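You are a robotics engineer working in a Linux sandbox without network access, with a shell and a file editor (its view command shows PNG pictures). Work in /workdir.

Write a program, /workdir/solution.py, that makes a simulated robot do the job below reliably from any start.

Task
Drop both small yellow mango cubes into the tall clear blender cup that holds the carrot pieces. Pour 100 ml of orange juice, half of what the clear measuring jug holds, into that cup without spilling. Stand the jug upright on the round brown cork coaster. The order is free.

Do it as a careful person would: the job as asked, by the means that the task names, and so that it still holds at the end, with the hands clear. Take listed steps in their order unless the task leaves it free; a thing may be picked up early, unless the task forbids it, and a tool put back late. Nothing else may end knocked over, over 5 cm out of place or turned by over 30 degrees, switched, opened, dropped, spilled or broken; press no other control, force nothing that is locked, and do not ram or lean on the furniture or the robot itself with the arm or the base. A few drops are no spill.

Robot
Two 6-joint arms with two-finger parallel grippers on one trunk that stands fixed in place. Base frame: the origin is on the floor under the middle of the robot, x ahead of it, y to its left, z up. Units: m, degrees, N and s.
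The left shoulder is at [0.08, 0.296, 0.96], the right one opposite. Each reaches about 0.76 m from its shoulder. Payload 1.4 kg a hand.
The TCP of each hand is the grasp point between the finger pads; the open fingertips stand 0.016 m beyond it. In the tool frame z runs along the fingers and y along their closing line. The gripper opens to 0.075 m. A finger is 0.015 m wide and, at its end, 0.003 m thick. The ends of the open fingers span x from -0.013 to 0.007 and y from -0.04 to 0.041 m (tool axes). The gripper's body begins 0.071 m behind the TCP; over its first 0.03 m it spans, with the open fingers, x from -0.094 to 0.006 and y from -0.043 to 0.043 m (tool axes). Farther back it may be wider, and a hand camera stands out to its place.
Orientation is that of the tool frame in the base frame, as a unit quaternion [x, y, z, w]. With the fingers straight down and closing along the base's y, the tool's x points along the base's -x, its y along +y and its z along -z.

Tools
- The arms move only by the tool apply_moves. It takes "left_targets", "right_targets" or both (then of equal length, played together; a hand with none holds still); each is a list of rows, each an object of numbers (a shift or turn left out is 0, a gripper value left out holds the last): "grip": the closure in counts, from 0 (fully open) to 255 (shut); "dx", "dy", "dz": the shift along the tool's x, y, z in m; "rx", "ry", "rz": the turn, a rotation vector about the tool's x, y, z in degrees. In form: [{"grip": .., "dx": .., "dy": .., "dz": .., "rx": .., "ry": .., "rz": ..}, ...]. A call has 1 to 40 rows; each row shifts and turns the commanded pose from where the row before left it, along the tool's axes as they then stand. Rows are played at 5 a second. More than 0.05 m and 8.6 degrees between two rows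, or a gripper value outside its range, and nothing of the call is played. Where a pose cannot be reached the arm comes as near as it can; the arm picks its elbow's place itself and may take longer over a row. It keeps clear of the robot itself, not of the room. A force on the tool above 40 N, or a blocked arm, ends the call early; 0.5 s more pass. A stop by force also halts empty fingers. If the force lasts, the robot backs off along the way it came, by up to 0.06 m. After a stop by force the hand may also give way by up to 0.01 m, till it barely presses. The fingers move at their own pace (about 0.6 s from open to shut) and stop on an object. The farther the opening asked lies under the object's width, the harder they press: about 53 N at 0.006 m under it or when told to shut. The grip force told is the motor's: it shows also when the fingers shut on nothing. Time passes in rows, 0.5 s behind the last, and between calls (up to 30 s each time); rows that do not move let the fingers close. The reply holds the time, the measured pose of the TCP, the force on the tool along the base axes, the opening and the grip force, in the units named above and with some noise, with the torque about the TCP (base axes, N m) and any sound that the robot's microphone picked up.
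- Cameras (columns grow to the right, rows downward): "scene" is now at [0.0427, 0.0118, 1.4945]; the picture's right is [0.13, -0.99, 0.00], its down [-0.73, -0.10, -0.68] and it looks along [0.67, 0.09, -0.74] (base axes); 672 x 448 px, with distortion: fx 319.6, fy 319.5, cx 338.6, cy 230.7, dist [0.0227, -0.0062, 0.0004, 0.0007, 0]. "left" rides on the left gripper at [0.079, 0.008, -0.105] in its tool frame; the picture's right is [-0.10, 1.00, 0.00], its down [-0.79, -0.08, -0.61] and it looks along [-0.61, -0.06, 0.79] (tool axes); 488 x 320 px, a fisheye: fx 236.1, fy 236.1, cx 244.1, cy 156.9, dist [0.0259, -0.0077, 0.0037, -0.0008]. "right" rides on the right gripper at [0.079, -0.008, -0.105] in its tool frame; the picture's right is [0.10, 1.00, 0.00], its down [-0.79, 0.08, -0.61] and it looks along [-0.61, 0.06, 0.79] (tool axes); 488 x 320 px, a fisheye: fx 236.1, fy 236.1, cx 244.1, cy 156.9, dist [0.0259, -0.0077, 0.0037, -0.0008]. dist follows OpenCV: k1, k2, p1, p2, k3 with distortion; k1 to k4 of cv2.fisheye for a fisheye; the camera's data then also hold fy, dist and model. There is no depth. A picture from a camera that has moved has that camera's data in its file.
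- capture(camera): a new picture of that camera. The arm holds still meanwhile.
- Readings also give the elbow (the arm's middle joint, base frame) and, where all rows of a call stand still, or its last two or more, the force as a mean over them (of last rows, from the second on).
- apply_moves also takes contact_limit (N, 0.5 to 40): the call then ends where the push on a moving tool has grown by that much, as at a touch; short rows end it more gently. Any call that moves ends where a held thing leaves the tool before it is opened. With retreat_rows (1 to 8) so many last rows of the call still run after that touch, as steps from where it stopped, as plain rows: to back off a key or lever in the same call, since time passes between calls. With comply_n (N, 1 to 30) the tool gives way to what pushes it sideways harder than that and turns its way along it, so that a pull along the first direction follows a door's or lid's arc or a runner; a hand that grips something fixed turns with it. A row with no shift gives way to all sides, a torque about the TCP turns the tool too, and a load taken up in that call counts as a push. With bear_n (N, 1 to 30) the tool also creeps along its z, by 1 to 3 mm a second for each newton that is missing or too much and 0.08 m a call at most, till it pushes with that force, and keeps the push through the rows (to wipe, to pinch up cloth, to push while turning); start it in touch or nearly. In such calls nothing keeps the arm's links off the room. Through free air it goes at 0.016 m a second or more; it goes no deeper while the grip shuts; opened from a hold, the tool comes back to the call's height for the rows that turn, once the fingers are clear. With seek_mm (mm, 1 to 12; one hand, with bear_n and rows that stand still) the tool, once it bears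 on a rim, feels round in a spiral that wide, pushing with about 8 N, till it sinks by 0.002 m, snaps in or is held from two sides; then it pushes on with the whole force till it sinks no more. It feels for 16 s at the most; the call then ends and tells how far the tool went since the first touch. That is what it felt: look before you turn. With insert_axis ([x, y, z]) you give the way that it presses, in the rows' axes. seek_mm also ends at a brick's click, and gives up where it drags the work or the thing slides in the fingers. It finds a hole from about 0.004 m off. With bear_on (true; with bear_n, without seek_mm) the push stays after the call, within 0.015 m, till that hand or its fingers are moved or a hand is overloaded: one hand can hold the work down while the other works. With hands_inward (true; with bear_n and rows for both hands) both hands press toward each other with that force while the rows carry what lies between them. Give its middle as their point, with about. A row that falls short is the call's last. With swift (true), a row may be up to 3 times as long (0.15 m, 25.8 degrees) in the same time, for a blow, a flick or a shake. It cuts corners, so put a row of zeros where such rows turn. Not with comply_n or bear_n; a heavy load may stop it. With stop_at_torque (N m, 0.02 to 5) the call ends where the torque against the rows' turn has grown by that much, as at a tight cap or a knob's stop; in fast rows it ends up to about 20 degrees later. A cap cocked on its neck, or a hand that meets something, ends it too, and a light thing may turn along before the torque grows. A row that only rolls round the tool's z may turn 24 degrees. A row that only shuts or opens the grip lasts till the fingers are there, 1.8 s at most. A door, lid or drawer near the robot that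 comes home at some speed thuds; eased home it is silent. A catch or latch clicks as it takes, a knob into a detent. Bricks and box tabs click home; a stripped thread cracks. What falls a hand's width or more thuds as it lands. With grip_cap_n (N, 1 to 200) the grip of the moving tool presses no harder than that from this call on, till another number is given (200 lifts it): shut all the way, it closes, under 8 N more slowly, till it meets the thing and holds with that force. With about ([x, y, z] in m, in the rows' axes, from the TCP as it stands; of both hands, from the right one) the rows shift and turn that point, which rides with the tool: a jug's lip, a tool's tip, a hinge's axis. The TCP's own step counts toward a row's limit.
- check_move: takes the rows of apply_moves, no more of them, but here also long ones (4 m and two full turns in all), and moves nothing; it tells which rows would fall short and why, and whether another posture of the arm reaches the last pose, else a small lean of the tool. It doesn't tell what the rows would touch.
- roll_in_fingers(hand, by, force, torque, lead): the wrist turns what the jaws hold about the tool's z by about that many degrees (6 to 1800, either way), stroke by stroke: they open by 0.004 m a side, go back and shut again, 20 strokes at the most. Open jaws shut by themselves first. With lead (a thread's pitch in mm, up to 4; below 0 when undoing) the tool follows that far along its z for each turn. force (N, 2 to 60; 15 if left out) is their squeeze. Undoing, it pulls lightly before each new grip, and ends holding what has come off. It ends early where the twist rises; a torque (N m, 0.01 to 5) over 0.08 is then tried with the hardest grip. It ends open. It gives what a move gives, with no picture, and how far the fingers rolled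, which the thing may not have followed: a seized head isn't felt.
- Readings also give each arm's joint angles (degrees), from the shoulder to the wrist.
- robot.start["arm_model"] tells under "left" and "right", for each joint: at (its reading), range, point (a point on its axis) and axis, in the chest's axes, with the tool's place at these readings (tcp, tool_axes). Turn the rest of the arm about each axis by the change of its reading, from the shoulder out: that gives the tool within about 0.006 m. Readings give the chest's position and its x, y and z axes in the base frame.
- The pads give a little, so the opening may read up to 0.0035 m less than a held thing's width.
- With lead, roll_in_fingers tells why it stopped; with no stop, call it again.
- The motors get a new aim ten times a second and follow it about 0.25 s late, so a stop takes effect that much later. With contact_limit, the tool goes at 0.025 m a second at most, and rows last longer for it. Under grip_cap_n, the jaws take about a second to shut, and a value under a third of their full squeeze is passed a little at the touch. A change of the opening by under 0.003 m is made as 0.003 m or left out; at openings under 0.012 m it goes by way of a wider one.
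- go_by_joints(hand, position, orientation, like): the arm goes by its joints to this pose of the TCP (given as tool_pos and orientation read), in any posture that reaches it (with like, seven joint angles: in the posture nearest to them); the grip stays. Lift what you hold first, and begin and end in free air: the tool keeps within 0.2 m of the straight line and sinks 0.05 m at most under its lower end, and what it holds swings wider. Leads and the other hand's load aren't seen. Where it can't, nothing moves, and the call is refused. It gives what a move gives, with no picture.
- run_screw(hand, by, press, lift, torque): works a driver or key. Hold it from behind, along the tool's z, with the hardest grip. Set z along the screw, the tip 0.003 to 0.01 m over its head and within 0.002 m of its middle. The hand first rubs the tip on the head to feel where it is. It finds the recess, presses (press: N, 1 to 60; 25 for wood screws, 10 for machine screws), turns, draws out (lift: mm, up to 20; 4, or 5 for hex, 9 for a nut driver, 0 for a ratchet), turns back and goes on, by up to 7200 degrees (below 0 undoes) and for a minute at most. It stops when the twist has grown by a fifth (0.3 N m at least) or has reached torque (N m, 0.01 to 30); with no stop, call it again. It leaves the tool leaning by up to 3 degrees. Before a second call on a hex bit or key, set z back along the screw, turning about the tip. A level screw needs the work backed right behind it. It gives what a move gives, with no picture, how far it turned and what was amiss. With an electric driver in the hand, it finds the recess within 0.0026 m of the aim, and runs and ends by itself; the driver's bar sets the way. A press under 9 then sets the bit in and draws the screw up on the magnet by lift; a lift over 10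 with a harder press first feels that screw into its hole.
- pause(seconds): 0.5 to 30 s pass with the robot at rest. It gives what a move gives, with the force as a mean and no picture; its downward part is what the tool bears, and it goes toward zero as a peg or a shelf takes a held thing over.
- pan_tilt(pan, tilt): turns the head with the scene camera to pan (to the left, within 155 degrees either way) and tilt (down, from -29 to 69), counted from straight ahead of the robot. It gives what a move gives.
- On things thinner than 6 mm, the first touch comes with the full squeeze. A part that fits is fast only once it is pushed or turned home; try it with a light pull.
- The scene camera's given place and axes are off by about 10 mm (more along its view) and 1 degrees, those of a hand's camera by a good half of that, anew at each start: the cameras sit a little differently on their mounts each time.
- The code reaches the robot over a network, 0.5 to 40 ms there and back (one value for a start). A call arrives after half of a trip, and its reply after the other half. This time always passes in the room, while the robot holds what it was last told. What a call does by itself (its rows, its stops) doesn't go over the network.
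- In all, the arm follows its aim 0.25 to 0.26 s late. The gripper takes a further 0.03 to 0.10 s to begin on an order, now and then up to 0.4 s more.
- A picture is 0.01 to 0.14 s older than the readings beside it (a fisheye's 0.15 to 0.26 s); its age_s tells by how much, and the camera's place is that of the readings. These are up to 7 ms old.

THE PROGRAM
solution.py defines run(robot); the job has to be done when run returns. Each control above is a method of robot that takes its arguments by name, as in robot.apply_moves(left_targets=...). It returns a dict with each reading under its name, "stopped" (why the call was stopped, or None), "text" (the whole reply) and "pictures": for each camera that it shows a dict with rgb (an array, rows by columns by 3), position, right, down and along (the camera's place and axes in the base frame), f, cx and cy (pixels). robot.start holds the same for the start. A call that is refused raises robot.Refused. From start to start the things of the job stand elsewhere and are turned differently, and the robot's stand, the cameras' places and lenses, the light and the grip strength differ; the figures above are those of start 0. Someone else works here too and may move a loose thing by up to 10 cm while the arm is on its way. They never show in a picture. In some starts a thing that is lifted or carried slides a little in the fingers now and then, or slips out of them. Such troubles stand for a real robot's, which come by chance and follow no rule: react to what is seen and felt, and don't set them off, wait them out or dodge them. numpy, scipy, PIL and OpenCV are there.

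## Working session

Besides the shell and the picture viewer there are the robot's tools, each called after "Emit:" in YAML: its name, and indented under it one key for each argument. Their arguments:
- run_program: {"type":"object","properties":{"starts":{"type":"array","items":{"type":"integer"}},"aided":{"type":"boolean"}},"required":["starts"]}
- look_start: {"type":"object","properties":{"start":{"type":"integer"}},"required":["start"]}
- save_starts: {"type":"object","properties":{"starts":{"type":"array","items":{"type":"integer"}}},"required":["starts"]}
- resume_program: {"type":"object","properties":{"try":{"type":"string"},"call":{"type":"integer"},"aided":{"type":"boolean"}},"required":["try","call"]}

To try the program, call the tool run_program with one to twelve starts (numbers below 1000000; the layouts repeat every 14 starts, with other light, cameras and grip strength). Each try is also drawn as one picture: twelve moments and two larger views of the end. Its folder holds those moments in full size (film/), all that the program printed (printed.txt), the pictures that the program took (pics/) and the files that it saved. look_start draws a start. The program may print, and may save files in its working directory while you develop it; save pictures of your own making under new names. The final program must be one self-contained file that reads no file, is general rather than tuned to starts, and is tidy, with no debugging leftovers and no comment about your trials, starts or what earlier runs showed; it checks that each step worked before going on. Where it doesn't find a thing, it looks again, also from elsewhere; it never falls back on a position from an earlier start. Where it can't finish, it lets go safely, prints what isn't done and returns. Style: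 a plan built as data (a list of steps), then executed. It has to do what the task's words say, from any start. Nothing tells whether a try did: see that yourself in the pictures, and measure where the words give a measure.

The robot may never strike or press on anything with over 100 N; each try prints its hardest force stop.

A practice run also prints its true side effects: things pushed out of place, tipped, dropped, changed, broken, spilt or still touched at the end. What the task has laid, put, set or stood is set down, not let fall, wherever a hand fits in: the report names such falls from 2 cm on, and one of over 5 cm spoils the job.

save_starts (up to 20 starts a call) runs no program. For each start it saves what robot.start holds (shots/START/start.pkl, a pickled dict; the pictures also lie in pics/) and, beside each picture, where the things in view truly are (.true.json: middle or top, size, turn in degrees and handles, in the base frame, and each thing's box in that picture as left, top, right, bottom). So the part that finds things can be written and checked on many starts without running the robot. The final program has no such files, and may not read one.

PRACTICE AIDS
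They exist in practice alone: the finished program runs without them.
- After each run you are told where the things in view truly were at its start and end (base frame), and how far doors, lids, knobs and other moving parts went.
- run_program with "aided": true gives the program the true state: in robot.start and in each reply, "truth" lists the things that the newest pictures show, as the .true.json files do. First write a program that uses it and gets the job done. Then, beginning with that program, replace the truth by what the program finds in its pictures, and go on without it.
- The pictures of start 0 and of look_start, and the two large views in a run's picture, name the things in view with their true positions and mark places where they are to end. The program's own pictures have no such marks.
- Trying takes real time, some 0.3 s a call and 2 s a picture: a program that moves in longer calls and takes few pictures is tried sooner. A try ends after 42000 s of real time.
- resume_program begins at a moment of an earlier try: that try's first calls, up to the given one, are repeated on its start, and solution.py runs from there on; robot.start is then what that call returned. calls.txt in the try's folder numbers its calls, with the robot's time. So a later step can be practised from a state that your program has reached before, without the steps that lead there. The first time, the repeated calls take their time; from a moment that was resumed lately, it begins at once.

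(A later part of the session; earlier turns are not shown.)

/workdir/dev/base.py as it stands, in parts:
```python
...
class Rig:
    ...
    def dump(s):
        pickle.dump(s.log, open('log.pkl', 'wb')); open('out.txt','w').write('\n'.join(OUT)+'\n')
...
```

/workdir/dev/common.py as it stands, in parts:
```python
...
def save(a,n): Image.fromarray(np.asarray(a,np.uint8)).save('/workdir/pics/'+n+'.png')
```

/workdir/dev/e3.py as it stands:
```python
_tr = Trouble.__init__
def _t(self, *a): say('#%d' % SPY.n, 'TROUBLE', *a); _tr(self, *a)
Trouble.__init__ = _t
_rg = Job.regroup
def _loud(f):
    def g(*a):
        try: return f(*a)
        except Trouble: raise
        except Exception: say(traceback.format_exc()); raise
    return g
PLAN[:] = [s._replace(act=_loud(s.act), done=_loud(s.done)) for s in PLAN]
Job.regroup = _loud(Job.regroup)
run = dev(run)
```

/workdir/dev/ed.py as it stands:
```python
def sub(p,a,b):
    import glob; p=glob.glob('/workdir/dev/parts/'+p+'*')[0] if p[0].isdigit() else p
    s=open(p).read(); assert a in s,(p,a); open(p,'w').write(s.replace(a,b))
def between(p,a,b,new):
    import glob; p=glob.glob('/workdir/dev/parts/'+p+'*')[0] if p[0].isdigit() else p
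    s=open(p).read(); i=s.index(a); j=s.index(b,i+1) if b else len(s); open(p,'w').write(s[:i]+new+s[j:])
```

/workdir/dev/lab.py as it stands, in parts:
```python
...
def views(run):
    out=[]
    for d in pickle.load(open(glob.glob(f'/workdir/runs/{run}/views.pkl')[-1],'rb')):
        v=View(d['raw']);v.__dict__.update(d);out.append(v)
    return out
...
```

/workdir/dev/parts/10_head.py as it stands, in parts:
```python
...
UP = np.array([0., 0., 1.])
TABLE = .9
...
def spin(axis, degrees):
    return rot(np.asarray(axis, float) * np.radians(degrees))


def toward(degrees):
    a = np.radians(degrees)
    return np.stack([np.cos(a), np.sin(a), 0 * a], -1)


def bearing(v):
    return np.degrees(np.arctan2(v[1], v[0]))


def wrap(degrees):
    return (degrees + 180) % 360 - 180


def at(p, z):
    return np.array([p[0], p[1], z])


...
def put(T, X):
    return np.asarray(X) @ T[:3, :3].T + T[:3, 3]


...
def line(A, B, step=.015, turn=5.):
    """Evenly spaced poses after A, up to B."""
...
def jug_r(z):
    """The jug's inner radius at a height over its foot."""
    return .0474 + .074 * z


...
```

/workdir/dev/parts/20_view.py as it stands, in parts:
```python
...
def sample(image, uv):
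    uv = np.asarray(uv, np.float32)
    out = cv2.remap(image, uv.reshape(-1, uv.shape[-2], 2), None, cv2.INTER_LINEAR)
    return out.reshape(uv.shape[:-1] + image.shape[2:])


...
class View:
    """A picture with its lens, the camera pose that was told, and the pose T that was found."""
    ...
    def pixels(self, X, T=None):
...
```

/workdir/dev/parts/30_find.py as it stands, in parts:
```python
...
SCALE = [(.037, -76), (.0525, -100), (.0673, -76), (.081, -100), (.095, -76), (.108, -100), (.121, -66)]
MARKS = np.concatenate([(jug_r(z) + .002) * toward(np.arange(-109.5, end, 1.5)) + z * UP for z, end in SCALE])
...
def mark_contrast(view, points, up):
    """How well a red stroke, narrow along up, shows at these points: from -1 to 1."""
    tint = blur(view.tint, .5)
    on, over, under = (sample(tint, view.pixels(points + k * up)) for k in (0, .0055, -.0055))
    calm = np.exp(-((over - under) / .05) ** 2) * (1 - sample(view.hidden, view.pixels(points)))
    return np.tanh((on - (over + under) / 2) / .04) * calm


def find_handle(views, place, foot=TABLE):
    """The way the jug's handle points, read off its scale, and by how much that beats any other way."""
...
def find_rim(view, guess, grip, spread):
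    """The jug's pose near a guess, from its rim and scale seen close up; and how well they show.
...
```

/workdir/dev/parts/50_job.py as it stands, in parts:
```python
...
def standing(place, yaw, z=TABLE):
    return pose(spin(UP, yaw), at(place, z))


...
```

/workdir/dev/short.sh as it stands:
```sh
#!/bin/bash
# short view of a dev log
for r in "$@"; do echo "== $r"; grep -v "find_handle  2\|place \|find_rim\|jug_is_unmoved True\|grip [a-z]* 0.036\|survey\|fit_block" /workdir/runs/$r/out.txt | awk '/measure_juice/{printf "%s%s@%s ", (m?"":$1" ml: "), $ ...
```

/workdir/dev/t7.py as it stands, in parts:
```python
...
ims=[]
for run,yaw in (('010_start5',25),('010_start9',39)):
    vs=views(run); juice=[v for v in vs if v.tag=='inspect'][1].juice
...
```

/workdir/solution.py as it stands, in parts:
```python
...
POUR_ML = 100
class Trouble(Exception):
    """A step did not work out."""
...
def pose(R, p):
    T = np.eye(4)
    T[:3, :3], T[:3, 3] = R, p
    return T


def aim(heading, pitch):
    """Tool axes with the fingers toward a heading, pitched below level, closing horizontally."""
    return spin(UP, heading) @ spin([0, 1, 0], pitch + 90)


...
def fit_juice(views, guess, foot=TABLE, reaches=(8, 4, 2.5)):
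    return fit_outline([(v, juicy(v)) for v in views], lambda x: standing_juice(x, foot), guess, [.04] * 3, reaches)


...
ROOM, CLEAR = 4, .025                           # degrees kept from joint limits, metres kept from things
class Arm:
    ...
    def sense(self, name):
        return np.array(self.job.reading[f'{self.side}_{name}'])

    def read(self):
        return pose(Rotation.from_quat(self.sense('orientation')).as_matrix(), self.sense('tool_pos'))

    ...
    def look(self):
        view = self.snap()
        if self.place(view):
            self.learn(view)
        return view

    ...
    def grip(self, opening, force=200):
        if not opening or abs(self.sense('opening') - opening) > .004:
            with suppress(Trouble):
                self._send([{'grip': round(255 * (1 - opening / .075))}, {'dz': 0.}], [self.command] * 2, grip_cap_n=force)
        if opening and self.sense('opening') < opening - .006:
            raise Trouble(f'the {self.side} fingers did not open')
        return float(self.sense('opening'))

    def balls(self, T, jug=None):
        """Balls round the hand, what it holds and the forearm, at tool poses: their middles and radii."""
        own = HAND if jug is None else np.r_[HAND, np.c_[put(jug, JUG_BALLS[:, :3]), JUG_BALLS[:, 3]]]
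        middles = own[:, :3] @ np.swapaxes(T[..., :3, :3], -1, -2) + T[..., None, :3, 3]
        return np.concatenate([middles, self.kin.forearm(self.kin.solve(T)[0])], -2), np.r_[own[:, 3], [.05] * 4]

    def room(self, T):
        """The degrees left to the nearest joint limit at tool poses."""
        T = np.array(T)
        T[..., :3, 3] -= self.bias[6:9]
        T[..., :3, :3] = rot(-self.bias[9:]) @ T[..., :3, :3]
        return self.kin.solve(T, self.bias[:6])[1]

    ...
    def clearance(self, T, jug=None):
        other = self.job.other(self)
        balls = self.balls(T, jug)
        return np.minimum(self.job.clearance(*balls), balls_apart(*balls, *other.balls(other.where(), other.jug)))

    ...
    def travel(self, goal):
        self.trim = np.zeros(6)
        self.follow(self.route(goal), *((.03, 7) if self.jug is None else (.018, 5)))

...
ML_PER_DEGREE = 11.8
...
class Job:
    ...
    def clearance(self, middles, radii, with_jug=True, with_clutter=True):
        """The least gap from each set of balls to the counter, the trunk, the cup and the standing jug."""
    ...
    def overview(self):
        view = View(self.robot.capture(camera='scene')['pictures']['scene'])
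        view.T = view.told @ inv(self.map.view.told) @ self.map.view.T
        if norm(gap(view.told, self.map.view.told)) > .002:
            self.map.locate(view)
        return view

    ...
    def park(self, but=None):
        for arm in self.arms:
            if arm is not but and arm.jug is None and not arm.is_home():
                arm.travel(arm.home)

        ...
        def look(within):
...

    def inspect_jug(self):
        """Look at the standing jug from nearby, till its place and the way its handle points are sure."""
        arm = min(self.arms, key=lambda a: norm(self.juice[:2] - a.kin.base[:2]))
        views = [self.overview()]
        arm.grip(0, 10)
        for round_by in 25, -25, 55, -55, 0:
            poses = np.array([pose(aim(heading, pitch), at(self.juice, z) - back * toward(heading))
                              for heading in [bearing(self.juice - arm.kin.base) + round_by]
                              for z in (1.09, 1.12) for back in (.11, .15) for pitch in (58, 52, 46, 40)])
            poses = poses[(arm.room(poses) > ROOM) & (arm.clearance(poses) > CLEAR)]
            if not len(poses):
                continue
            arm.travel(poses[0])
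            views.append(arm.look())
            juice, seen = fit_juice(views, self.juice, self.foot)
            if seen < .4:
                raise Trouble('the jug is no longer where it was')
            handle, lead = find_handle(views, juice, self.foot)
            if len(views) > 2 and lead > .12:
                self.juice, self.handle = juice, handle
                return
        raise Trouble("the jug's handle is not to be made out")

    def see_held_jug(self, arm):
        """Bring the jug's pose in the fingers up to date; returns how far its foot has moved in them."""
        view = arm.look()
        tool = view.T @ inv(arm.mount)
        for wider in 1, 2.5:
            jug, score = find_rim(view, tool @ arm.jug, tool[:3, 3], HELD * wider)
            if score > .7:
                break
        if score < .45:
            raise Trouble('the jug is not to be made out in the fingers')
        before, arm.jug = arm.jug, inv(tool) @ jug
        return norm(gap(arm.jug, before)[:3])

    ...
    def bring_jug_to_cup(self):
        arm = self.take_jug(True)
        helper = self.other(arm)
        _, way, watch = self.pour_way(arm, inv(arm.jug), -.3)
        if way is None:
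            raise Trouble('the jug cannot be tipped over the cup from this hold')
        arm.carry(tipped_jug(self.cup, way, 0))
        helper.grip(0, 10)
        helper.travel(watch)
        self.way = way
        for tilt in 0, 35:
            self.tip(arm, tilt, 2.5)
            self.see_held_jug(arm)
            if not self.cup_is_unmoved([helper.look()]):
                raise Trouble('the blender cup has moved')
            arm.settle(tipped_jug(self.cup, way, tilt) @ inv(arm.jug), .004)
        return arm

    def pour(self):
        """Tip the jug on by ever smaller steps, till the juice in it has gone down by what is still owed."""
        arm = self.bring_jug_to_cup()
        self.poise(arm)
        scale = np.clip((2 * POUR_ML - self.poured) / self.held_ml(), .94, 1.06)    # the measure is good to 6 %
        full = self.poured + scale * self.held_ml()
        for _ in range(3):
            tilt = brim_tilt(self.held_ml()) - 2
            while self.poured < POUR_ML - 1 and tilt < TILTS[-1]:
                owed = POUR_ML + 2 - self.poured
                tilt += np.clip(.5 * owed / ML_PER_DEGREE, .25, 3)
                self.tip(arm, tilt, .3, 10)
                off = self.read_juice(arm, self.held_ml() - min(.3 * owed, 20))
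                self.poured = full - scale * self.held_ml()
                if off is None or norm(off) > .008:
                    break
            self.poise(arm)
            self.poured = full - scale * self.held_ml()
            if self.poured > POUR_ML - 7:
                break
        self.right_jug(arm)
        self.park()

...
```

View /workdir/pics/z.png

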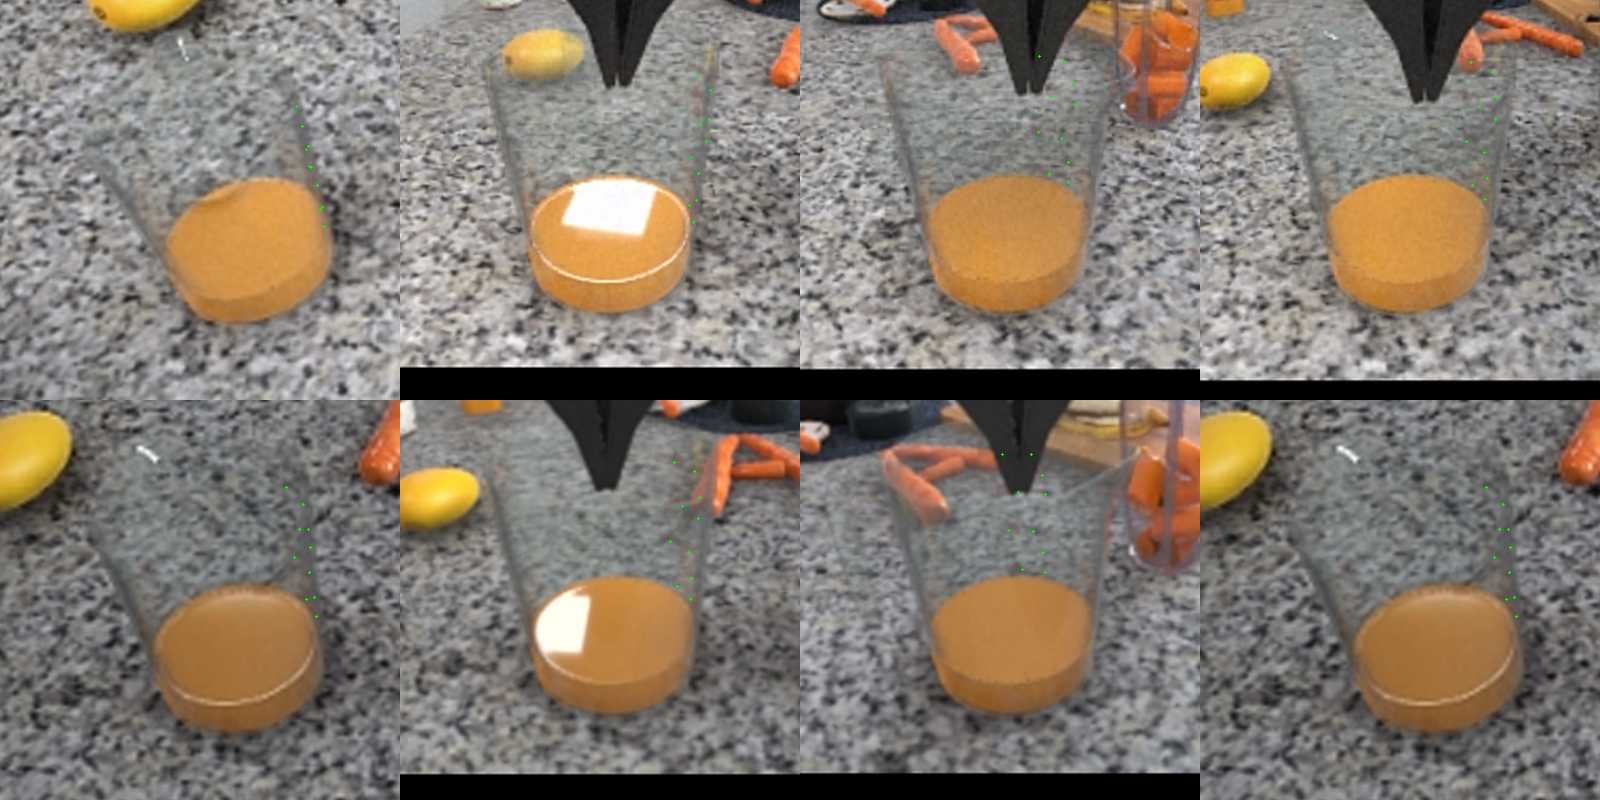

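```bash
cd /workdir/dev; cat > t8.py <<'E'
from lab import *
ims=[]
for run,yaw in (('010_start5',25),('010_start9',39)):
    vs=views(run); juice=[v for v in vs if v.tag=='inspect'][1].juice
    for v in [v for v in vs if 17<=v.call<=19]:
        yaws = np.arange(0, 360, 1.)
        points = np.array([MARKS @ spin(UP, y).T for y in yaws])+at(juice,TABLE)
        s=mark_contrast(v,points,UP).mean(1)
        print(run,v.call,'at truth %.2f'%s[yaw-3:yaw+4].max(),'max %.2f at %d'%(s.max(),s.argmax()),'sd %.2f'%s.std(), [ '%.2f'%mark_contrast(v,points[yaw]+dz*UP/1e3,UP).mean() for dz in range(-4,5)])
        az,z=np.meshgrid(np.arange(-180,180,.5),np.arange(.15,0,-.001))
        X=(jug_r(z)+.002)[...,None]*toward(az+yaw)+z[...,None]*UP+at(juice,TABLE)
        t=sample(v.tint,v.pixels(X)); ims.append(np.repeat(np.clip(128+t*1500,0,255).astype(np.uint8)[...,None],3,2))
save(np.concatenate(ims),'z')
E
python3 t8.py
```

```text
010_start5 17 at truth 0.00 max 0.04 at 345 sd 0.02 ['-0.08', '-0.08', '-0.06', '-0.03', '0.00', '0.04', '0.08', '0.11', '0.12']
010_start5 19 at truth 0.04 max 0.07 at 38 sd 0.03 ['-0.10', '-0.10', '-0.08', '-0.04', '0.04', '0.12', '0.18', '0.21', '0.19']
010_start9 17 at truth 0.07 max 0.07 at 42 sd 0.02 ['-0.10', '-0.10', '-0.08', '-0.02', '0.06', '0.15', '0.21', '0.24', '0.22']
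010_start9 19 at truth 0.11 max 0.11 at 43 sd 0.03 ['-0.05', '-0.03', '0.01', '0.06', '0.10', '0.15', '0.16', '0.14', '0.09']
```

View /workdir/pics/z.png

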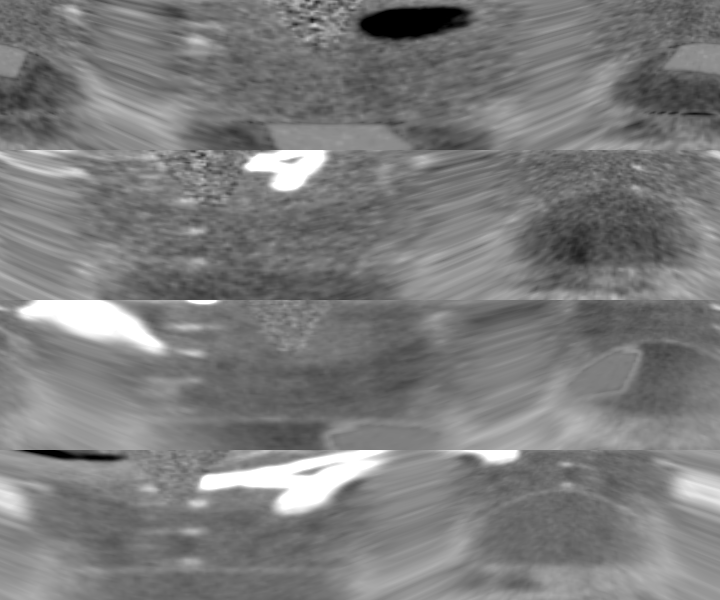

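```bash
cd /workdir/dev; cat > t9.py <<'E'
from lab import *
import os
sets=[]
for d in sorted(glob.glob('/workdir/runs/0*_start*')):
    run=os.path.basename(d)
    if run<'008' or not os.path.exists(d+'/views.pkl'): continue
    raw=pickle.load(open(d+'/views.pkl','rb'))
    i=0;n=0
    while i<len(raw):
        if raw[i]['tag']=='inspect':
            j=i
            while j<len(raw) and raw[j]['tag']=='inspect': j+=1
            t=[o for o in raw[i]['truth'] or [] if 'jug' in o['name']]
            if t and n<3: sets.append((run,raw[i-1:j],raw[j-1]['juice'],t[0]['yaw'])); n+=1
            i=j
        else: i+=1
pickle.dump(sets,open('inspect.pkl','wb'))
acc={0:[],1:[]}
for run,ds,juice,yaw in sets:
    for d in ds[1:]:
        v=View(d['raw']);v.T=d['T']
        J=standing(juice,yaw);P=put(J,MARKS)
        face=np.cos(np.radians(bearing(v.T[:3,3]-at(juice,0))-yaw+92))
        if abs(face)<.6: continue
        dz=max(np.arange(-.004,.0041,.0005),key=lambda dz:mark_contrast(v,P+dz*UP,UP).mean())
        az,z=np.meshgrid(np.arange(-130,-50,.25),np.arange(.135,.025,-.00025))
        X=(jug_r(z)+.002)[...,None]*toward(az+yaw)+(z+dz)[...,None]*UP+at(juice,TABLE)
        acc[int(face>0)].append(mark_contrast(v,X,UP))
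print([len(a) for a in acc.values()])
im=np.concatenate([np.clip(100+np.mean(a,0)*300,0,255).astype(np.uint8) for a in acc.values()],1)
im=np.ascontiguousarray(np.repeat(im[...,None],3,2))
for k in (0,320):
    for a in range(-130,-50,10): cv2.putText(im,str(a),(k+(a+130)*4,435),0,.3,(0,255,0)); cv2.line(im,(k+(a+130)*4,425),(k+(a+130)*4,440),(255,0,0))
save(im,'z')
E
python3 t9.py
```

```text
[18, 9]
```

View /workdir/pics/z.png

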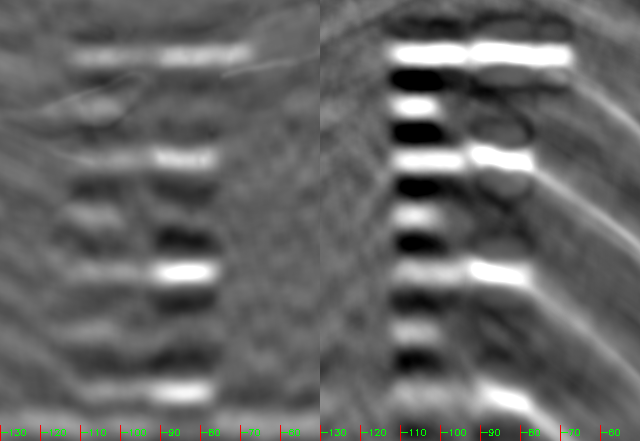

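```bash
cd /workdir/dev; cat > p4.py <<'E'
from ed import *
between('30',"SCALE = [","RIM =","""SCALE = [(z, np.arange(-111, -100, 2.5)) for z in (.0525, .081, .1085)]        # the jug's red marks: height, azimuths
SCALE += [(z, np.r_[-111:-94:2.5, -91.5:end]) for z, end in ((.037, -77), (.067, -77), (.095, -77), (.1215, -68))]
MARKS = np.concatenate([(jug_r(z) + .002) * toward(azimuths) + z * UP for z, azimuths in SCALE])
""")
between('30',"def find_handle","def find_rim",'''def find_handle(views, place, foot=TABLE):
    """The way the jug's handle points, read off its scale, and by how much that beats any other way."""
    yaws, sizes = np.arange(0, 360, 1.), np.arange(.96, 1.06, .015)
    points = np.array([MARKS @ spin(UP, yaw).T for yaw in yaws])
    outward = points * [1, 1, 0] / norm(points[..., :2], axis=-1, keepdims=True)
    points, score = sizes[:, None, None, None] * points + at(place, foot), 0
    for view in views:
        ray = points - view.T[:3, 3]
        facing = np.abs((ray * outward).sum(-1)) / norm(ray[..., :2], axis=-1)
        score = score + (mark_contrast(view, points, UP) * np.minimum(1.5 * facing, 1)).mean(-1)
    score = ndimage.gaussian_filter1d(score, 1.5, mode='wrap').max(0)
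    best = yaws[score.argmax()]
    return wrap(best), score.max() - score[np.abs(wrap(yaws - best)) > 45].max()


''')
E
python3 p4.py; cat > t10.py <<'E'
from lab import *
for run,ds,juice,yaw in pickle.load(open('inspect.pkl','rb')):
    vs=[]
    for d in ds: v=View(d['raw']);v.T=d['T'];vs.append(v)
    r=[find_handle(vs[:k],juice) for k in range(1,len(vs)+1)]
    print(run,yaw,*['(%.0f %.2f)'%(wrap(a-yaw),b) for a,b in r])
err=[]
for run in ('008_start2','008_start0','009_start4','009_start9','009_start6','010_start7'):
    e=[]
    for v in views(run):
        t=[o for o in v.truth or [] if 'jug' in o['name']]
        if v.tag=='held' and t and t[0]['tilt']<10:
            J,s=find_rim(v,v.guess,v.grip,v.spread); e.append(round(wrap(bearing(J[:3,0])-t[0]['yaw'])))
    print(run,e)
E
python3 t10.py
```

```text
008_start0 75.0 (0 0.06) (-1 0.20) (0 0.53)
008_start0 29.0 (1 0.10) (-2 0.12) (-1 0.29)
008_start0 29.0 (0 0.12) (-2 0.16) (-1 0.28)
008_start10 -126.0 (3 0.01) (2 0.20) (1 0.78)
008_start10 158.0 (-3 0.16) (-3 0.35) (-1 0.46)
008_start2 75.0 (3 0.09) (-1 0.30) (0 0.76)
008_start2 110.0 (0 0.16) (0 0.57) (-1 0.74)
009_start1 -130.0 (6 0.04) (1 0.45) (0 1.05)
009_start4 89.0 (-1 0.16) (-1 0.47) (0 0.75)
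009_start4 47.0 (1 0.16) (0 0.13) (1 0.27) (2 0.33)
009_start4 36.0 (1 0.14) (-1 0.19) (1 0.29)
009_start6 62.0 (-1 0.02) (-2 0.24) (-1 0.36)
009_start6 -11.0 (-1 0.07) (-2 0.25) (-1 0.32)
009_start9 39.0 (-108 0.02) (1 0.24) (1 0.40)
009_start9 -20.0 (-2 0.25) (-3 0.54) (-1 0.58)
010_start3 -114.0 (2 0.06) (0 0.49) (0 1.02)
010_start5 25.0 (125 0.01) (4 0.04) (1 0.23) (1 0.44)
010_start5 25.0 (-58 0.01) (-68 0.02) (1 0.13) (1 0.38)
010_start5 25.0 (-102 0.02) (-84 0.02) (2 0.15) (2 0.40)
010_start7 -7.0 (-2 0.09) (-2 0.42) (-2 0.43)
010_start8 108.0 (2 0.17) (2 0.31) (2 0.73)
010_start8 101.0 (0 0.15) (0 0.51) (0 0.76)
010_start9 39.0 (-110 0.02) (0 0.22) (1 0.38)
010_start9 -31.0 (1 0.34) (-1 0.83) (-1 0.84)
008_start2 [2, 0, 0, 0, -3, 2, 2, 5, 3]
008_start0 [-7, -3, -2, 0, 9, 3, 9, 4, 1, 1, 1]
009_start4 [4, 3, 2, 2, 6, 2, 2, 4, 1, 3, 2]
009_start9 [8, 1, 2, 3, 2, 3, 4]
009_start6 [2, 2, 1, 0, 1, 2, 5]
010_start7 [0, 2, 5]
```

```bash
cd /workdir/dev; cat > p5.py <<'E'
from ed import *
between('50',"    def inspect_jug","    def see_held_jug",'''    def inspect_jug(self):
        """Look at the standing jug from nearby, till its place and the way its handle points are sure."""
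        arms = sorted(self.arms, key=lambda a: norm(self.juice[:2] - a.kin.base[:2]))
        views = [self.overview()]
        for arm, back, round_by in itertools.product(arms, (.11, .03), (25, -25, 0, 50, -50)):
            heading = bearing(self.juice - arm.kin.base) + round_by
            poses = np.array([pose(aim(heading, pitch), at(self.juice, z) - (back + more) * toward(heading))
                              for z in (1.09, 1.12) for more in (0, .04) for pitch in (58, 52, 46, 40)])
            poses = poses[(arm.room(poses) > ROOM) & (self.clearance(*arm.balls(poses)) > CLEAR)]
            if not len(poses):
                continue
            self.park(but=arm)
            arm.shut()
            arm.travel(poses[0])
            views.append(arm.look())
            juice, seen = fit_juice(views, self.juice, self.foot)
            if seen < .4 or fit_juice(views[-1:], juice, self.foot, [2.5])[1] < .25:
                raise Trouble('the jug is no longer where it was')
            handle, lead = find_handle(views, juice, self.foot)
            if len(views) > 2 and lead > .18:
                self.juice, self.handle = juice, handle
                return
        raise Trouble("the jug's handle is not to be made out")

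''')
sub('40',"    def balls(self, T, jug=None):","""    def shut(self):
        \"\"\"Close the empty fingers, so that they hide less of the camera's view.\"\"\"
        if self.sense('opening') > .003:
            self.grip(0, 10)

    def balls(self, T, jug=None):""")
sub('50',"helper.grip(0, 10)","helper.shut()")
sub('50',"np.clip(.5 * owed / ML_PER_DEGREE, .25, 3)","np.clip(.35 * owed / ML_PER_DEGREE, .2, 2.5)")
sub('50',"while self.poured < POUR_ML - 1 and","while self.poured < POUR_ML and")
sub('50',"owed = POUR_ML + 2 - self.poured","owed = POUR_ML + 3 - self.poured")
E
python3 p5.py; cat parts/*.py hooks.py e3.py > ../solution.py; python3 -c "exec(open('../solution.py').read())"
```

```text
(no output)
```

Emit:
run_program:
  starts: [5,11,12,13,17,21]
  aided: true

```text
start 5: the program ran to its end; ended at 383 s after 230 calls; force stops 0; side effects: none; picture: runs/011_start5/film.png
truly, at the start (base frame, m): mango piece middle [0.641, -0.088, 0.933], turned 91.0 degrees; blender cup middle [0.58, 0.049, 0.995], turned -90.0 degrees; mango piece middle [0.643, -0.229, 0.932], turned 65.0 degrees; measuring jug middle [0.522, 0.27, 0.972], turned 25.0 degrees; coaster middle [0.476, -0.132, 0.903], turned 34.0 degrees; top island utensil unit drawer middle [0.602, 0.38, 0.78], slid to 0.0 (shut 0.0, open 0.475); right island crockery cupboard door middle [0.404, -0.319, 0.511], turned to 0.0 degrees (shut 0.0, open 108.0); second island utensil unit drawer middle [0.602, 0.38, 0.636], slid to 0.0 (shut 0.0, open 0.475); carrot piece middle [0.571, 0.054, 0.938], turned -39.0 degrees; carrot piece middle [0.572, 0.049, 0.915], turned 5.0 degrees; carrot piece middle [0.594, 0.053, 0.914], turned 5.0 degrees; carrot piece middle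 [0.573, 0.043, 0.961], turned -5.0 degrees; carrot piece middle [0.573, 0.036, 0.985], turned 64.0 degrees; carrot piece middle [0.598, 0.06, 0.964], turned 22.0 degrees; carrot piece middle [0.592, 0.034, 0.941], turned 12.0 degrees
truly, at the end (base frame, m): blender cup middle [0.58, 0.049, 0.995], turned -90.0 degrees; measuring jug middle [0.469, -0.148, 0.978], turned -115.0 degrees; coaster middle [0.476, -0.132, 0.903], turned 35.0 degrees
truly, parts that move: top island utensil unit drawer slides from 0 (shut) to 475 (open) mm: 0 at the start, 0 to 0 on the way, 0 at the end; right island crockery cupboard door turns from 0 (shut) to 108 (open) degrees: 0 at the start, 0 to 0 on the way, 0 at the end; second island utensil unit drawer slides from 0 (shut) to 475 (open) mm: 0 at the start, 0 to 0 on the way, 0 at the end
Trying to pour 100 ml of juice into the blender cup: stopped in row 3 (left hand): the held thing left the tool; the commanded pose is now the measured one.
Cubes dropped: 2. Juice poured, as seen in the jug: 97 ml.

start 11: the program ran to its end; ended at 237 s after 140 calls; force stops 0; side effects: none; picture: runs/011_start11/film.png
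truly, at the start (base frame, m): mango piece middle [0.594, -0.187, 0.933], turned 10.0 degrees; blender cup middle [0.53, -0.001, 0.995], turned -90.0 degrees; mango piece middle [0.657, -0.282, 0.932], turned -167.0 degrees; measuring jug middle [0.418, 0.196, 0.972], turned 142.0 degrees; coaster middle [0.499, -0.257, 0.903], turned 80.0 degrees; top island utensil unit drawer middle [0.552, 0.33, 0.78], slid to 0.0 (shut 0.0, open 0.475); carrot piece middle [0.521, 0.004, 0.938], turned -39.0 degrees; carrot piece middle [0.548, 0.01, 0.964], turned 22.0 degrees; carrot piece middle [0.523, -0.007, 0.961], turned -5.0 degrees; carrot piece middle [0.523, -0.014, 0.985], turned 64.0 degrees; carrot piece middle [0.522, -0.001, 0.915], turned 5.0 degrees; carrot piece middle [0.544, 0.003, 0.914], turned 5.0 degrees; carrot piece middle [0.542, -0.016, 0.941], turned 12.0 degrees; mango middle [0.729, 0.352, 0.926], turned -21.0 degrees
truly, at the end (base frame, m): blender cup middle [0.53, -0.001, 0.995], turned -90.0 degrees; measuring jug middle [0.506, -0.245, 0.978], turned 70.0 degrees; coaster middle [0.499, -0.257, 0.903], turned 80.0 degrees
truly, parts that move: top island utensil unit drawer slides from 0 (shut) to 475 (open) mm: 0 at the start, 0 to 0 on the way, 0 at the end
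Cubes dropped: 2. Juice poured, as seen in the jug: 98 ml.

start 12: the program ran to its end; ended at 345 s after 211 calls; force stops 0; side effects: none; picture: runs/011_start12/film.png
truly, at the start (base frame, m): mango piece middle [0.644, -0.175, 0.933], turned 59.0 degrees; blender cup middle [0.58, 0.049, 0.995], turned -90.0 degrees; mango piece middle [0.717, -0.244, 0.932], turned 142.0 degrees; measuring jug middle [0.618, 0.231, 0.972], turned 108.0 degrees; coaster middle [0.428, 0.021, 0.903], turned 15.0 degrees; top island utensil unit drawer middle [0.602, 0.38, 0.78], slid to 0.0 (shut 0.0, open 0.475); carrot piece middle [0.571, 0.054, 0.938], turned -39.0 degrees; carrot piece middle [0.572, 0.049, 0.915], turned 5.0 degrees; carrot piece middle [0.573, 0.043, 0.961], turned -5.0 degrees; carrot piece middle [0.594, 0.053, 0.914], turned 5.0 degrees; right island crockery cupboard door middle [0.404, -0.319, 0.511], turned to 0.0 degrees (shut 0.0, open 108.0); carrot piece middle [0.598, 0.06, 0.964], turned 22.0 degrees; carrot piece middle [0.573, 0.036, 0.985], turned 64.0 degrees; second island utensil unit drawer middle [0.602, 0.38, 0.636], slid to 0.0 (shut 0.0, open 0.475); carrot piece middle [0.592, 0.034, 0.941], turned 12.0 degrees
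truly, at the end (base frame, m): blender cup middle [0.58, 0.049, 0.995], turned -90.0 degrees; measuring jug middle [0.423, 0.04, 0.978], turned 109.0 degrees; coaster middle [0.428, 0.021, 0.903], turned 15.0 degrees
truly, parts that move: top island utensil unit drawer slides from 0 (shut) to 475 (open) mm: 0 at the start, 0 to 0 on the way, 0 at the end; right island crockery cupboard door turns from 0 (shut) to 108 (open) degrees: 0 at the start, 0 to 0 on the way, 0 at the end; second island utensil unit drawer slides from 0 (shut) to 475 (open) mm: 0 at the start, 0 to 0 on the way, 0 at the end
Cubes dropped: 2. Juice poured, as seen in the jug: 105 ml.

start 13: the program ran to its end; ended at 390 s after 234 calls; force stops 0; side effects: none; picture: runs/011_start13/film.png
truly, at the start (base frame, m): mango piece middle [0.673, -0.261, 0.933], turned -83.0 degrees; blender cup middle [0.58, -0.001, 0.995], turned -90.0 degrees; mango piece middle [0.734, -0.292, 0.932], turned 176.0 degrees; measuring jug middle [0.562, 0.225, 0.972], turned 79.0 degrees; coaster middle [0.521, -0.199, 0.903], turned -78.0 degrees; top island utensil unit drawer middle [0.602, 0.33, 0.78], slid to 0.0 (shut 0.0, open 0.475); second island utensil unit drawer middle [0.602, 0.33, 0.636], slid to 0.0 (shut 0.0, open 0.475); right island crockery cupboard door middle [0.404, -0.369, 0.511], turned to 0.0 degrees (shut 0.0, open 108.0); carrot piece middle [0.571, 0.004, 0.938], turned -39.0 degrees; carrot piece middle [0.572, -0.001, 0.915], turned 5.0 degrees; carrot piece middle [0.573, -0.007, 0.961], turned -5.0 degrees; carrot piece middle [0.573, -0.014, 0.985], turned 64.0 degrees; carrot piece middle [0.592, -0.016, 0.941], turned 12.0 degrees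; carrot piece middle [0.594, 0.003, 0.914], turned 5.0 degrees; carrot piece middle [0.598, 0.01, 0.964], turned 22.0 degrees
truly, at the end (base frame, m): mango piece middle [0.573, -0.047, 0.91], turned 93.0 degrees; blender cup middle [0.58, -0.001, 0.995], turned -90.0 degrees; measuring jug middle [0.528, -0.188, 0.978], turned 78.0 degrees; coaster middle [0.521, -0.199, 0.903], turned -78.0 degrees
truly, parts that move: top island utensil unit drawer slides from 0 (shut) to 475 (open) mm: 0 at the start, 0 to 0 on the way, 0 at the end; second island utensil unit drawer slides from 0 (shut) to 475 (open) mm: 0 at the start, 0 to 0 on the way, 0 at the end; right island crockery cupboard door turns from 0 (shut) to 108 (open) degrees: 0 at the start, 0 to 0 on the way, 0 at the end; peeler swivel turns from -30 (shut) to 30 (open) degrees: 18.7 at the start, 18.7 to 18.7 on the way, 18.7 at the end
Trying to drop both mango cubes into the blender cup: stopped in row 11 (right hand): the held thing left the tool; the commanded pose is now the measured one.
Trying to drop both mango cubes into the blender cup: a mango cube lies out of reach.
Trying to drop both mango cubes into the blender cup: a mango cube lies out of reach.
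Trying to drop both mango cubes into the blender cup: a mango cube lies out of reach.
Trying to drop both mango cubes into the blender cup: a mango cube lies out of reach.
Trying to drop both mango cubes into the blender cup: a mango cube lies out of reach.
Trying to drop both mango cubes into the blender cup: the mango cube is not where it seemed to be.
Trying to drop both mango cubes into the blender cup: the mango cube is not where it seemed to be.
Trying to drop both mango cubes into the blender cup: the mango cube is not where it seemed to be.
Not done: drop both mango cubes into the blender cup.
Cubes dropped: 1. Juice poured, as seen in the jug: 95 ml.

start 17: the program ran to its end; ended at 352 s after 202 calls; force stops 0; side effects: none; picture: runs/011_start17/film.png
truly, at the start (base frame, m): mango piece middle [0.603, -0.217, 0.933], turned 136.0 degrees; blender cup middle [0.53, -0.051, 0.995], turned -90.0 degrees; mango piece middle [0.614, -0.34, 0.932], turned 119.0 degrees; measuring jug middle [0.428, 0.115, 0.972], turned -114.0 degrees; coaster middle [0.5, -0.231, 0.903], turned 102.0 degrees; top island utensil unit drawer middle [0.552, 0.28, 0.78], slid to 0.0 (shut 0.0, open 0.475); carrot piece middle [0.521, -0.046, 0.938], turned -39.0 degrees; carrot piece middle [0.548, -0.04, 0.964], turned 22.0 degrees; carrot piece middle [0.523, -0.057, 0.961], turned -5.0 degrees; carrot piece middle [0.523, -0.064, 0.985], turned 64.0 degrees; carrot piece middle [0.522, -0.051, 0.915], turned 5.0 degrees; mango middle [0.729, 0.302, 0.926], turned -21.0 degrees; carrot piece middle [0.544, -0.047, 0.914], turned 5.0 degrees; carrot piece middle [0.542, -0.066, 0.941], turned 12.0 degrees
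truly, at the end (base frame, m): blender cup middle [0.53, -0.051, 0.995], turned -90.0 degrees; measuring jug middle [0.507, -0.216, 0.978], turned 79.0 degrees; coaster middle [0.5, -0.231, 0.903], turned 101.0 degrees
truly, parts that move: top island utensil unit drawer slides from 0 (shut) to 475 (open) mm: 0 at the start, 0 to 0 on the way, 0 at the end; peeler swivel turns from -30 (shut) to 30 (open) degrees: 18.7 at the start, 18.7 to 18.7 on the way, 18.7 at the end
Cubes dropped: 2. Juice poured, as seen in the jug: 105 ml.

start 21: the program ran to its end; ended at 250 s after 141 calls; force stops 0; side effects: none; picture: runs/011_start21/film.png
truly, at the start (base frame, m): mango piece middle [0.623, 0.08, 0.933], turned 131.0 degrees; blender cup middle [0.53, 0.199, 0.995], turned -90.0 degrees; mango piece middle [0.665, -0.081, 0.932], turned 164.0 degrees; measuring jug middle [0.574, 0.391, 0.972], turned -7.0 degrees; coaster middle [0.406, 0.144, 0.903], turned 118.0 degrees; carrot piece middle [0.523, 0.186, 0.985], turned 64.0 degrees; carrot piece middle [0.523, 0.193, 0.961], turned -5.0 degrees; carrot piece middle [0.521, 0.204, 0.938], turned -39.0 degrees; carrot piece middle [0.522, 0.199, 0.915], turned 5.0 degrees; carrot piece middle [0.548, 0.21, 0.964], turned 22.0 degrees; carrot piece middle [0.542, 0.184, 0.941], turned 12.0 degrees; carrot piece middle [0.544, 0.203, 0.914], turned 5.0 degrees; top island storage unit drawer middle [0.552, -0.57, 0.78], slid to 0.0 (shut 0.0, open 0.475); top island utensil unit drawer middle [0.552, 0.53, 0.78], slid to 0.0 (shut 0.0, open 0.475)
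truly, at the end (base frame, m): blender cup middle [0.53, 0.199, 0.995], turned -90.0 degrees; measuring jug middle [0.417, 0.127, 0.978], turned -71.0 degrees; coaster middle [0.406, 0.144, 0.903], turned 118.0 degrees; carrot piece middle [0.523, 0.186, 0.985], turned 64.0 degrees; carrot piece middle [0.521, 0.204, 0.938], turned -37.0 degrees; carrot piece middle [0.523, 0.193, 0.961], turned -3.0 degrees; carrot piece middle [0.548, 0.21, 0.964], turned 22.0 degrees
truly, parts that move: top island storage unit drawer slides from 0 (shut) to 475 (open) mm: 0 at the start, 0 to 0 on the way, 0 at the end; top island utensil unit drawer slides from 0 (shut) to 475 (open) mm: 0 at the start, 0 to 0 on the way, 0 at the end
Cubes dropped: 2. Juice poured, as seen in the jug: 108 ml.
```

```bash
cd /workdir; dev/short.sh 011_start5 011_start13 | cut -c1-260; grep -h "ml: " <(dev/short.sh 011_start11 011_start12 011_start17 011_start21); sed -n 1,16p runs/011_start13/out.txt | cut -c1-160
```

```text
== 011_start5
#13 cube_grasp right heading 5 pitch 56 tip z 926.8
#16 cube_grasp right heading 60 pitch 40 tip z 926.3
#25 grip right 0 3 -> 0.0208 4.2 [-4.5 -0.2  2.5 -0.1  1.1 -0.4]
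#29 cup_is_unmoved  True [576.4  53.2] [5.3 3.5] 0.26 [ 0.1 -0.5] 0.53
  #33 None ['heard: thud']
#36 cube_grasp right heading 20 pitch 50 tip z 926.8
#39 cube_grasp right heading 5 pitch 48 tip z 926.3
#48 grip right 0 3 -> 0.0221 2.7 [-0.  -1.8 -1.5 -0.5 -0.  -0.5]
#52 cup_is_unmoved  True [576.3  53.2] [9.4 5.8] 0.25 [ 0.  -0.4] 0.56
  #56 None ['heard: thud']
#66 find_handle  3 26 lead 0.16 [500.3 270.6  33.6] 223.4 ml TRUE [522. 270. 972.] 25.0 0
#68 find_handle  4 26 lead 0.40 [500.3 270.6  33.7] 224.0 ml TRUE [522. 270. 972.] 25.0 0
#68 plan_lifts left az 65.0 side 1 pours False [520. 264. 900.] -20
#80 grip left 0 40 -> 0.0076 42.1 [ 0.6 -1.3  1.7 -0.6 -0.5 -0. ]
  #83 stopped in row 3 (left hand): the held thing left the tool; the commanded pose is now the measured one []
#83 TROUBLE stopped in row 3 (left hand): the held thing left the tool; the commanded pose is now the measured one
#90 find_handle  3 71 lead 0.71 [498.5 302.5  33.5] 222.9 ml TRUE [512. 311. 972.] 69.0 0
#90 plan_lifts left az 65.0 side 1 pours False [492. 292. 900.] -20
#102 grip left 0 40 -> 0.0076 41.2 [ 3.3 -1.6  1.9 -0.6 -1.2  0.1]
#119 stand_jug [492. 292. 900.] t 180.2
#127 find_handle  3 -21 lead 0.53 [491.4 289.3  33.3] 221.2 ml TRUE [514. 278. 972.] -22.0 0
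#127 plan_lifts left az -27.0 side -1 pours True [ 469.9 -131.1  906. ] -110
#141 grip left 0 40 -> 0.0073 41.0 [-0.2  0.9  0.8  0.3 -0.6  0.1]
#143 pour_way 0.7439 66 [ 158.3 -152.2 1085. ]
#149 cup_is_unmoved  True [575.1  53.4] [-3. -2.] 0.76
#154 cup_is_unmoved  True [574.4  53.3] [-1.2 -0.9] 0.79
#161 ml: 225.9@51.4 221.6@55.9 215.8@61.6 225.5@64.1 203.1@66.2 180.8@68.8 153.6@70.7 133.0@71.9 126.3@72.5 113.2@72.7 121.5@62.2 127.2@64.7 124.5@67.3 124.6@67.3 121.3@67.7 122.3@68.1 122.4@68.1 123.4@68.5 121.3@68.7 114.1@69.2 112.4@62.8 118.9@65.6 
#214 plan_lifts left az -33.7 side -1 pours False [ 469.9 -131.1  906. ] -110
#228 stand_jug [ 469.9 -131.1  906. ] t 376.7
== 011_start13
#13 cube_grasp right heading 0 pitch 36 tip z 926.8
#16 cube_grasp right heading -10 pitch 36 tip z 925.8
#22 grip right 0 3 -> 0.0203 17.1 [ 3.7  0.3 -0.9 -0.1 -1.  -0.2]
#26 cup_is_unmoved  True [578.5   3.1] [0.4 1.6] 0.20 [-0.2 -0. ] 0.66
#33 cube_grasp right heading 5 pitch 48 tip z 926.8
#36 cube_grasp right heading 5 pitch 48 tip z 925.8
#42 grip right 0 3 -> 0.0226 2.0 [ 2.3  0.5  1.3  0.1 -0.6  0.1]
  #44 stopped in row 11 (right hand): the held thing left the tool; the commanded pose is now the measured one ['heard: thud']
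#44 TROUBLE stopped in row 11 (right hand): the held thing left the tool; the commanded pose is now the measured one
#46 TROUBLE a mango cube lies out of reach
#47 TROUBLE a mango cube lies out of reach
#48 TROUBLE a mango cube lies out of reach
#51 TROUBLE a mango cube lies out of reach
#58 cube_grasp right heading 65 pitch 52 tip z 926.8
#61 TROUBLE a mango cube lies out of reach
#68 cube_grasp right heading 5 pitch 36 tip z 926.8
#70 cube_grasp right heading 10 pitch 36 tip z 929.9
#74 TROUBLE the mango cube is not where it seemed to be
#82 cube_grasp right heading 5 pitch 38 tip z 926.8
#84 cube_grasp right heading 35 pitch 34 tip z 934.5
#88 TROUBLE the mango cube is not where it seemed to be
#97 cube_grasp right heading 5 pitch 32 tip z 926.8
#99 cube_grasp right heading 20 pitch 32 tip z 926.6
#103 TROUBLE the mango cube is not where it seemed to be
#112 find_handle  3 79 lead 0.64 [555.1 217.1  33.4] 222.3 ml TRUE [562. 225. 972.] 79.0 0
#112 plan_lifts left az -27.0 side 1 pours False [436. 152. 900.] 100
#127 grip left 0 40 -> 0.0074 46.2 [ 1.6 -3.3  3.7 -0.9 -0.7 -0.6]
#144 stand_jug [436. 152. 900.] t 226.4
#152 find_handle  3 104 lead 0.88 [438.8 147.7  32.4] 214.3 ml TRUE [439. 157. 972.] 104.0 0
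#152 plan_lifts right az 27.0 side 1 pours True [ 517.5 -196.2  906. ] 80
#167 grip right 0 40 -> 0.0086 37.4 [ 1.6 -2.9 -0.9 -0.2 -0.2 -0.1]
#169 pour_way 0.6211 -48 [ 174.2  119.7 1085. ]
#174 cup_is_unmoved  True [578.6   3.1] [-11.   3.] 0.47
#179 cup_is_unmoved  True [578.6   3.1] [ 2.4 -0.8] 0.54
#185 ml: 207.5@53.5 207.7@57.1 208.5@62.2 199.2@64.4 185.7@66.4 142.5@69.3 132.9@70.4 120.1@71.1 106.5@71.6 107.4@71.9 111.0@71.9 102.3@71.9 104.1@63.9 109.4@66.4 
#220 plan_lifts right az 26.9 side 1 pours False [ 517.5 -196.2  906. ] 80
#232 stand_jug [ 517.5 -196.2  906. ] t 385.7
#94 ml: 210.6@53.0 208.5@56.8 200.1@62.2 198.3@64.8 154.0@67.4 142.1@68.5 131.4@69.6 107.6@70.6 106.9@70.8 104.4@71.1 96.2@71.1 108.3@64.0 106.3@65.6 
#164 ml: 197.5@53.6 193.3@58.0 193.7@63.5 170.4@66.4 154.2@68.0 124.3@69.8 106.6@70.8 103.3@71.4 98.3@71.4 92.5@72.1 93.3@65.7 91.8@66.9 
#128 ml: 204.1@54.4 203.5@57.5 200.3@62.9 194.6@65.5 161.2@68.1 137.2@69.8 119.7@70.8 109.5@71.8 110.7@71.8 106.4@72.3 104.9@72.3 92.9@72.5 109.6@64.5 109.3@65.8 102.5@68.6 103.2@68.9 103.9@68.9 102.7@69.6 103.6@69.6 103.2@69.6 106.8@70.0 104.1@70.3 105.7@70.3 100.7@70.9 100.2@63.4 96.8@66.5 
#95 ml: 194.0@53.8 200.1@58.7 202.0@63.0 180.6@66.1 148.6@68.4 127.6@70.0 112.3@70.7 104.6@71.0 108.9@71.3 96.8@72.0 90.3@63.8 91.8@67.4 
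#13 survey  cup [578.7   3.1] juice [554.8 215.9  33.6] coaster [ 517.5 -196.3] cubes [ 730.2 -288.7] [ 667.3 -256.7]
#13 cube_grasp right heading 0 pitch 36 tip z 926.8
#16 place  right 237 [ 2.9 -2.5  7.2  0.1  0.  -0.5]
#16 fit_block  [ 732.2 -290.   931. ] yaw 170 tilt 0 miss 0.43 TRUE [ 734. -292.  932.] 176.0 0
#16 cube_grasp right heading -10 pitch 36 tip z 925.8
#20 fit_block  [ 732.2 -290.1  931.1] yaw 170 tilt 0 miss 0.51 TRUE [ 734. -292.  932.] 176.0 0
#22 grip right 0 3 -> 0.0203 17.1 [ 3.7  0.3 -0.9 -0.1 -1.  -0.2]
#26 cup_is_unmoved  True [578.5   3.1] [0.4 1.6] 0.20 [-0.2 -0. ] 0.66
#33 survey  cup [578.8   3.2] juice [554.8 215.9  33.7] coaster [ 517.5 -196.3] cubes [ 667.3 -256.8]
#33 cube_grasp right heading 5 pitch 48 tip z 926.8
#36 fit_block  [ 670.8 -258.7  931. ] yaw 95 tilt 0 miss 0.58 TRUE [ 673. -261.  933.] 97.0 0
#36 cube_grasp right heading 5 pitch 48 tip z 925.8
#40 fit_block  [ 670.7 -258.6  931.3] yaw 95 tilt 0 miss 0.64 TRUE [ 673. -261.  933.] 97.0 0
#42 grip right 0 3 -> 0.0226 2.0 [ 2.3  0.5  1.3  0.1 -0.6  0.1]
  #44 stopped in row 11 (right hand): the held thing left the tool; the commanded pose is now the measured one ['heard: thud']
#44 TROUBLE stopped in row 11 (right hand): the held thing left the tool; the commanded pose is now the measured one
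```

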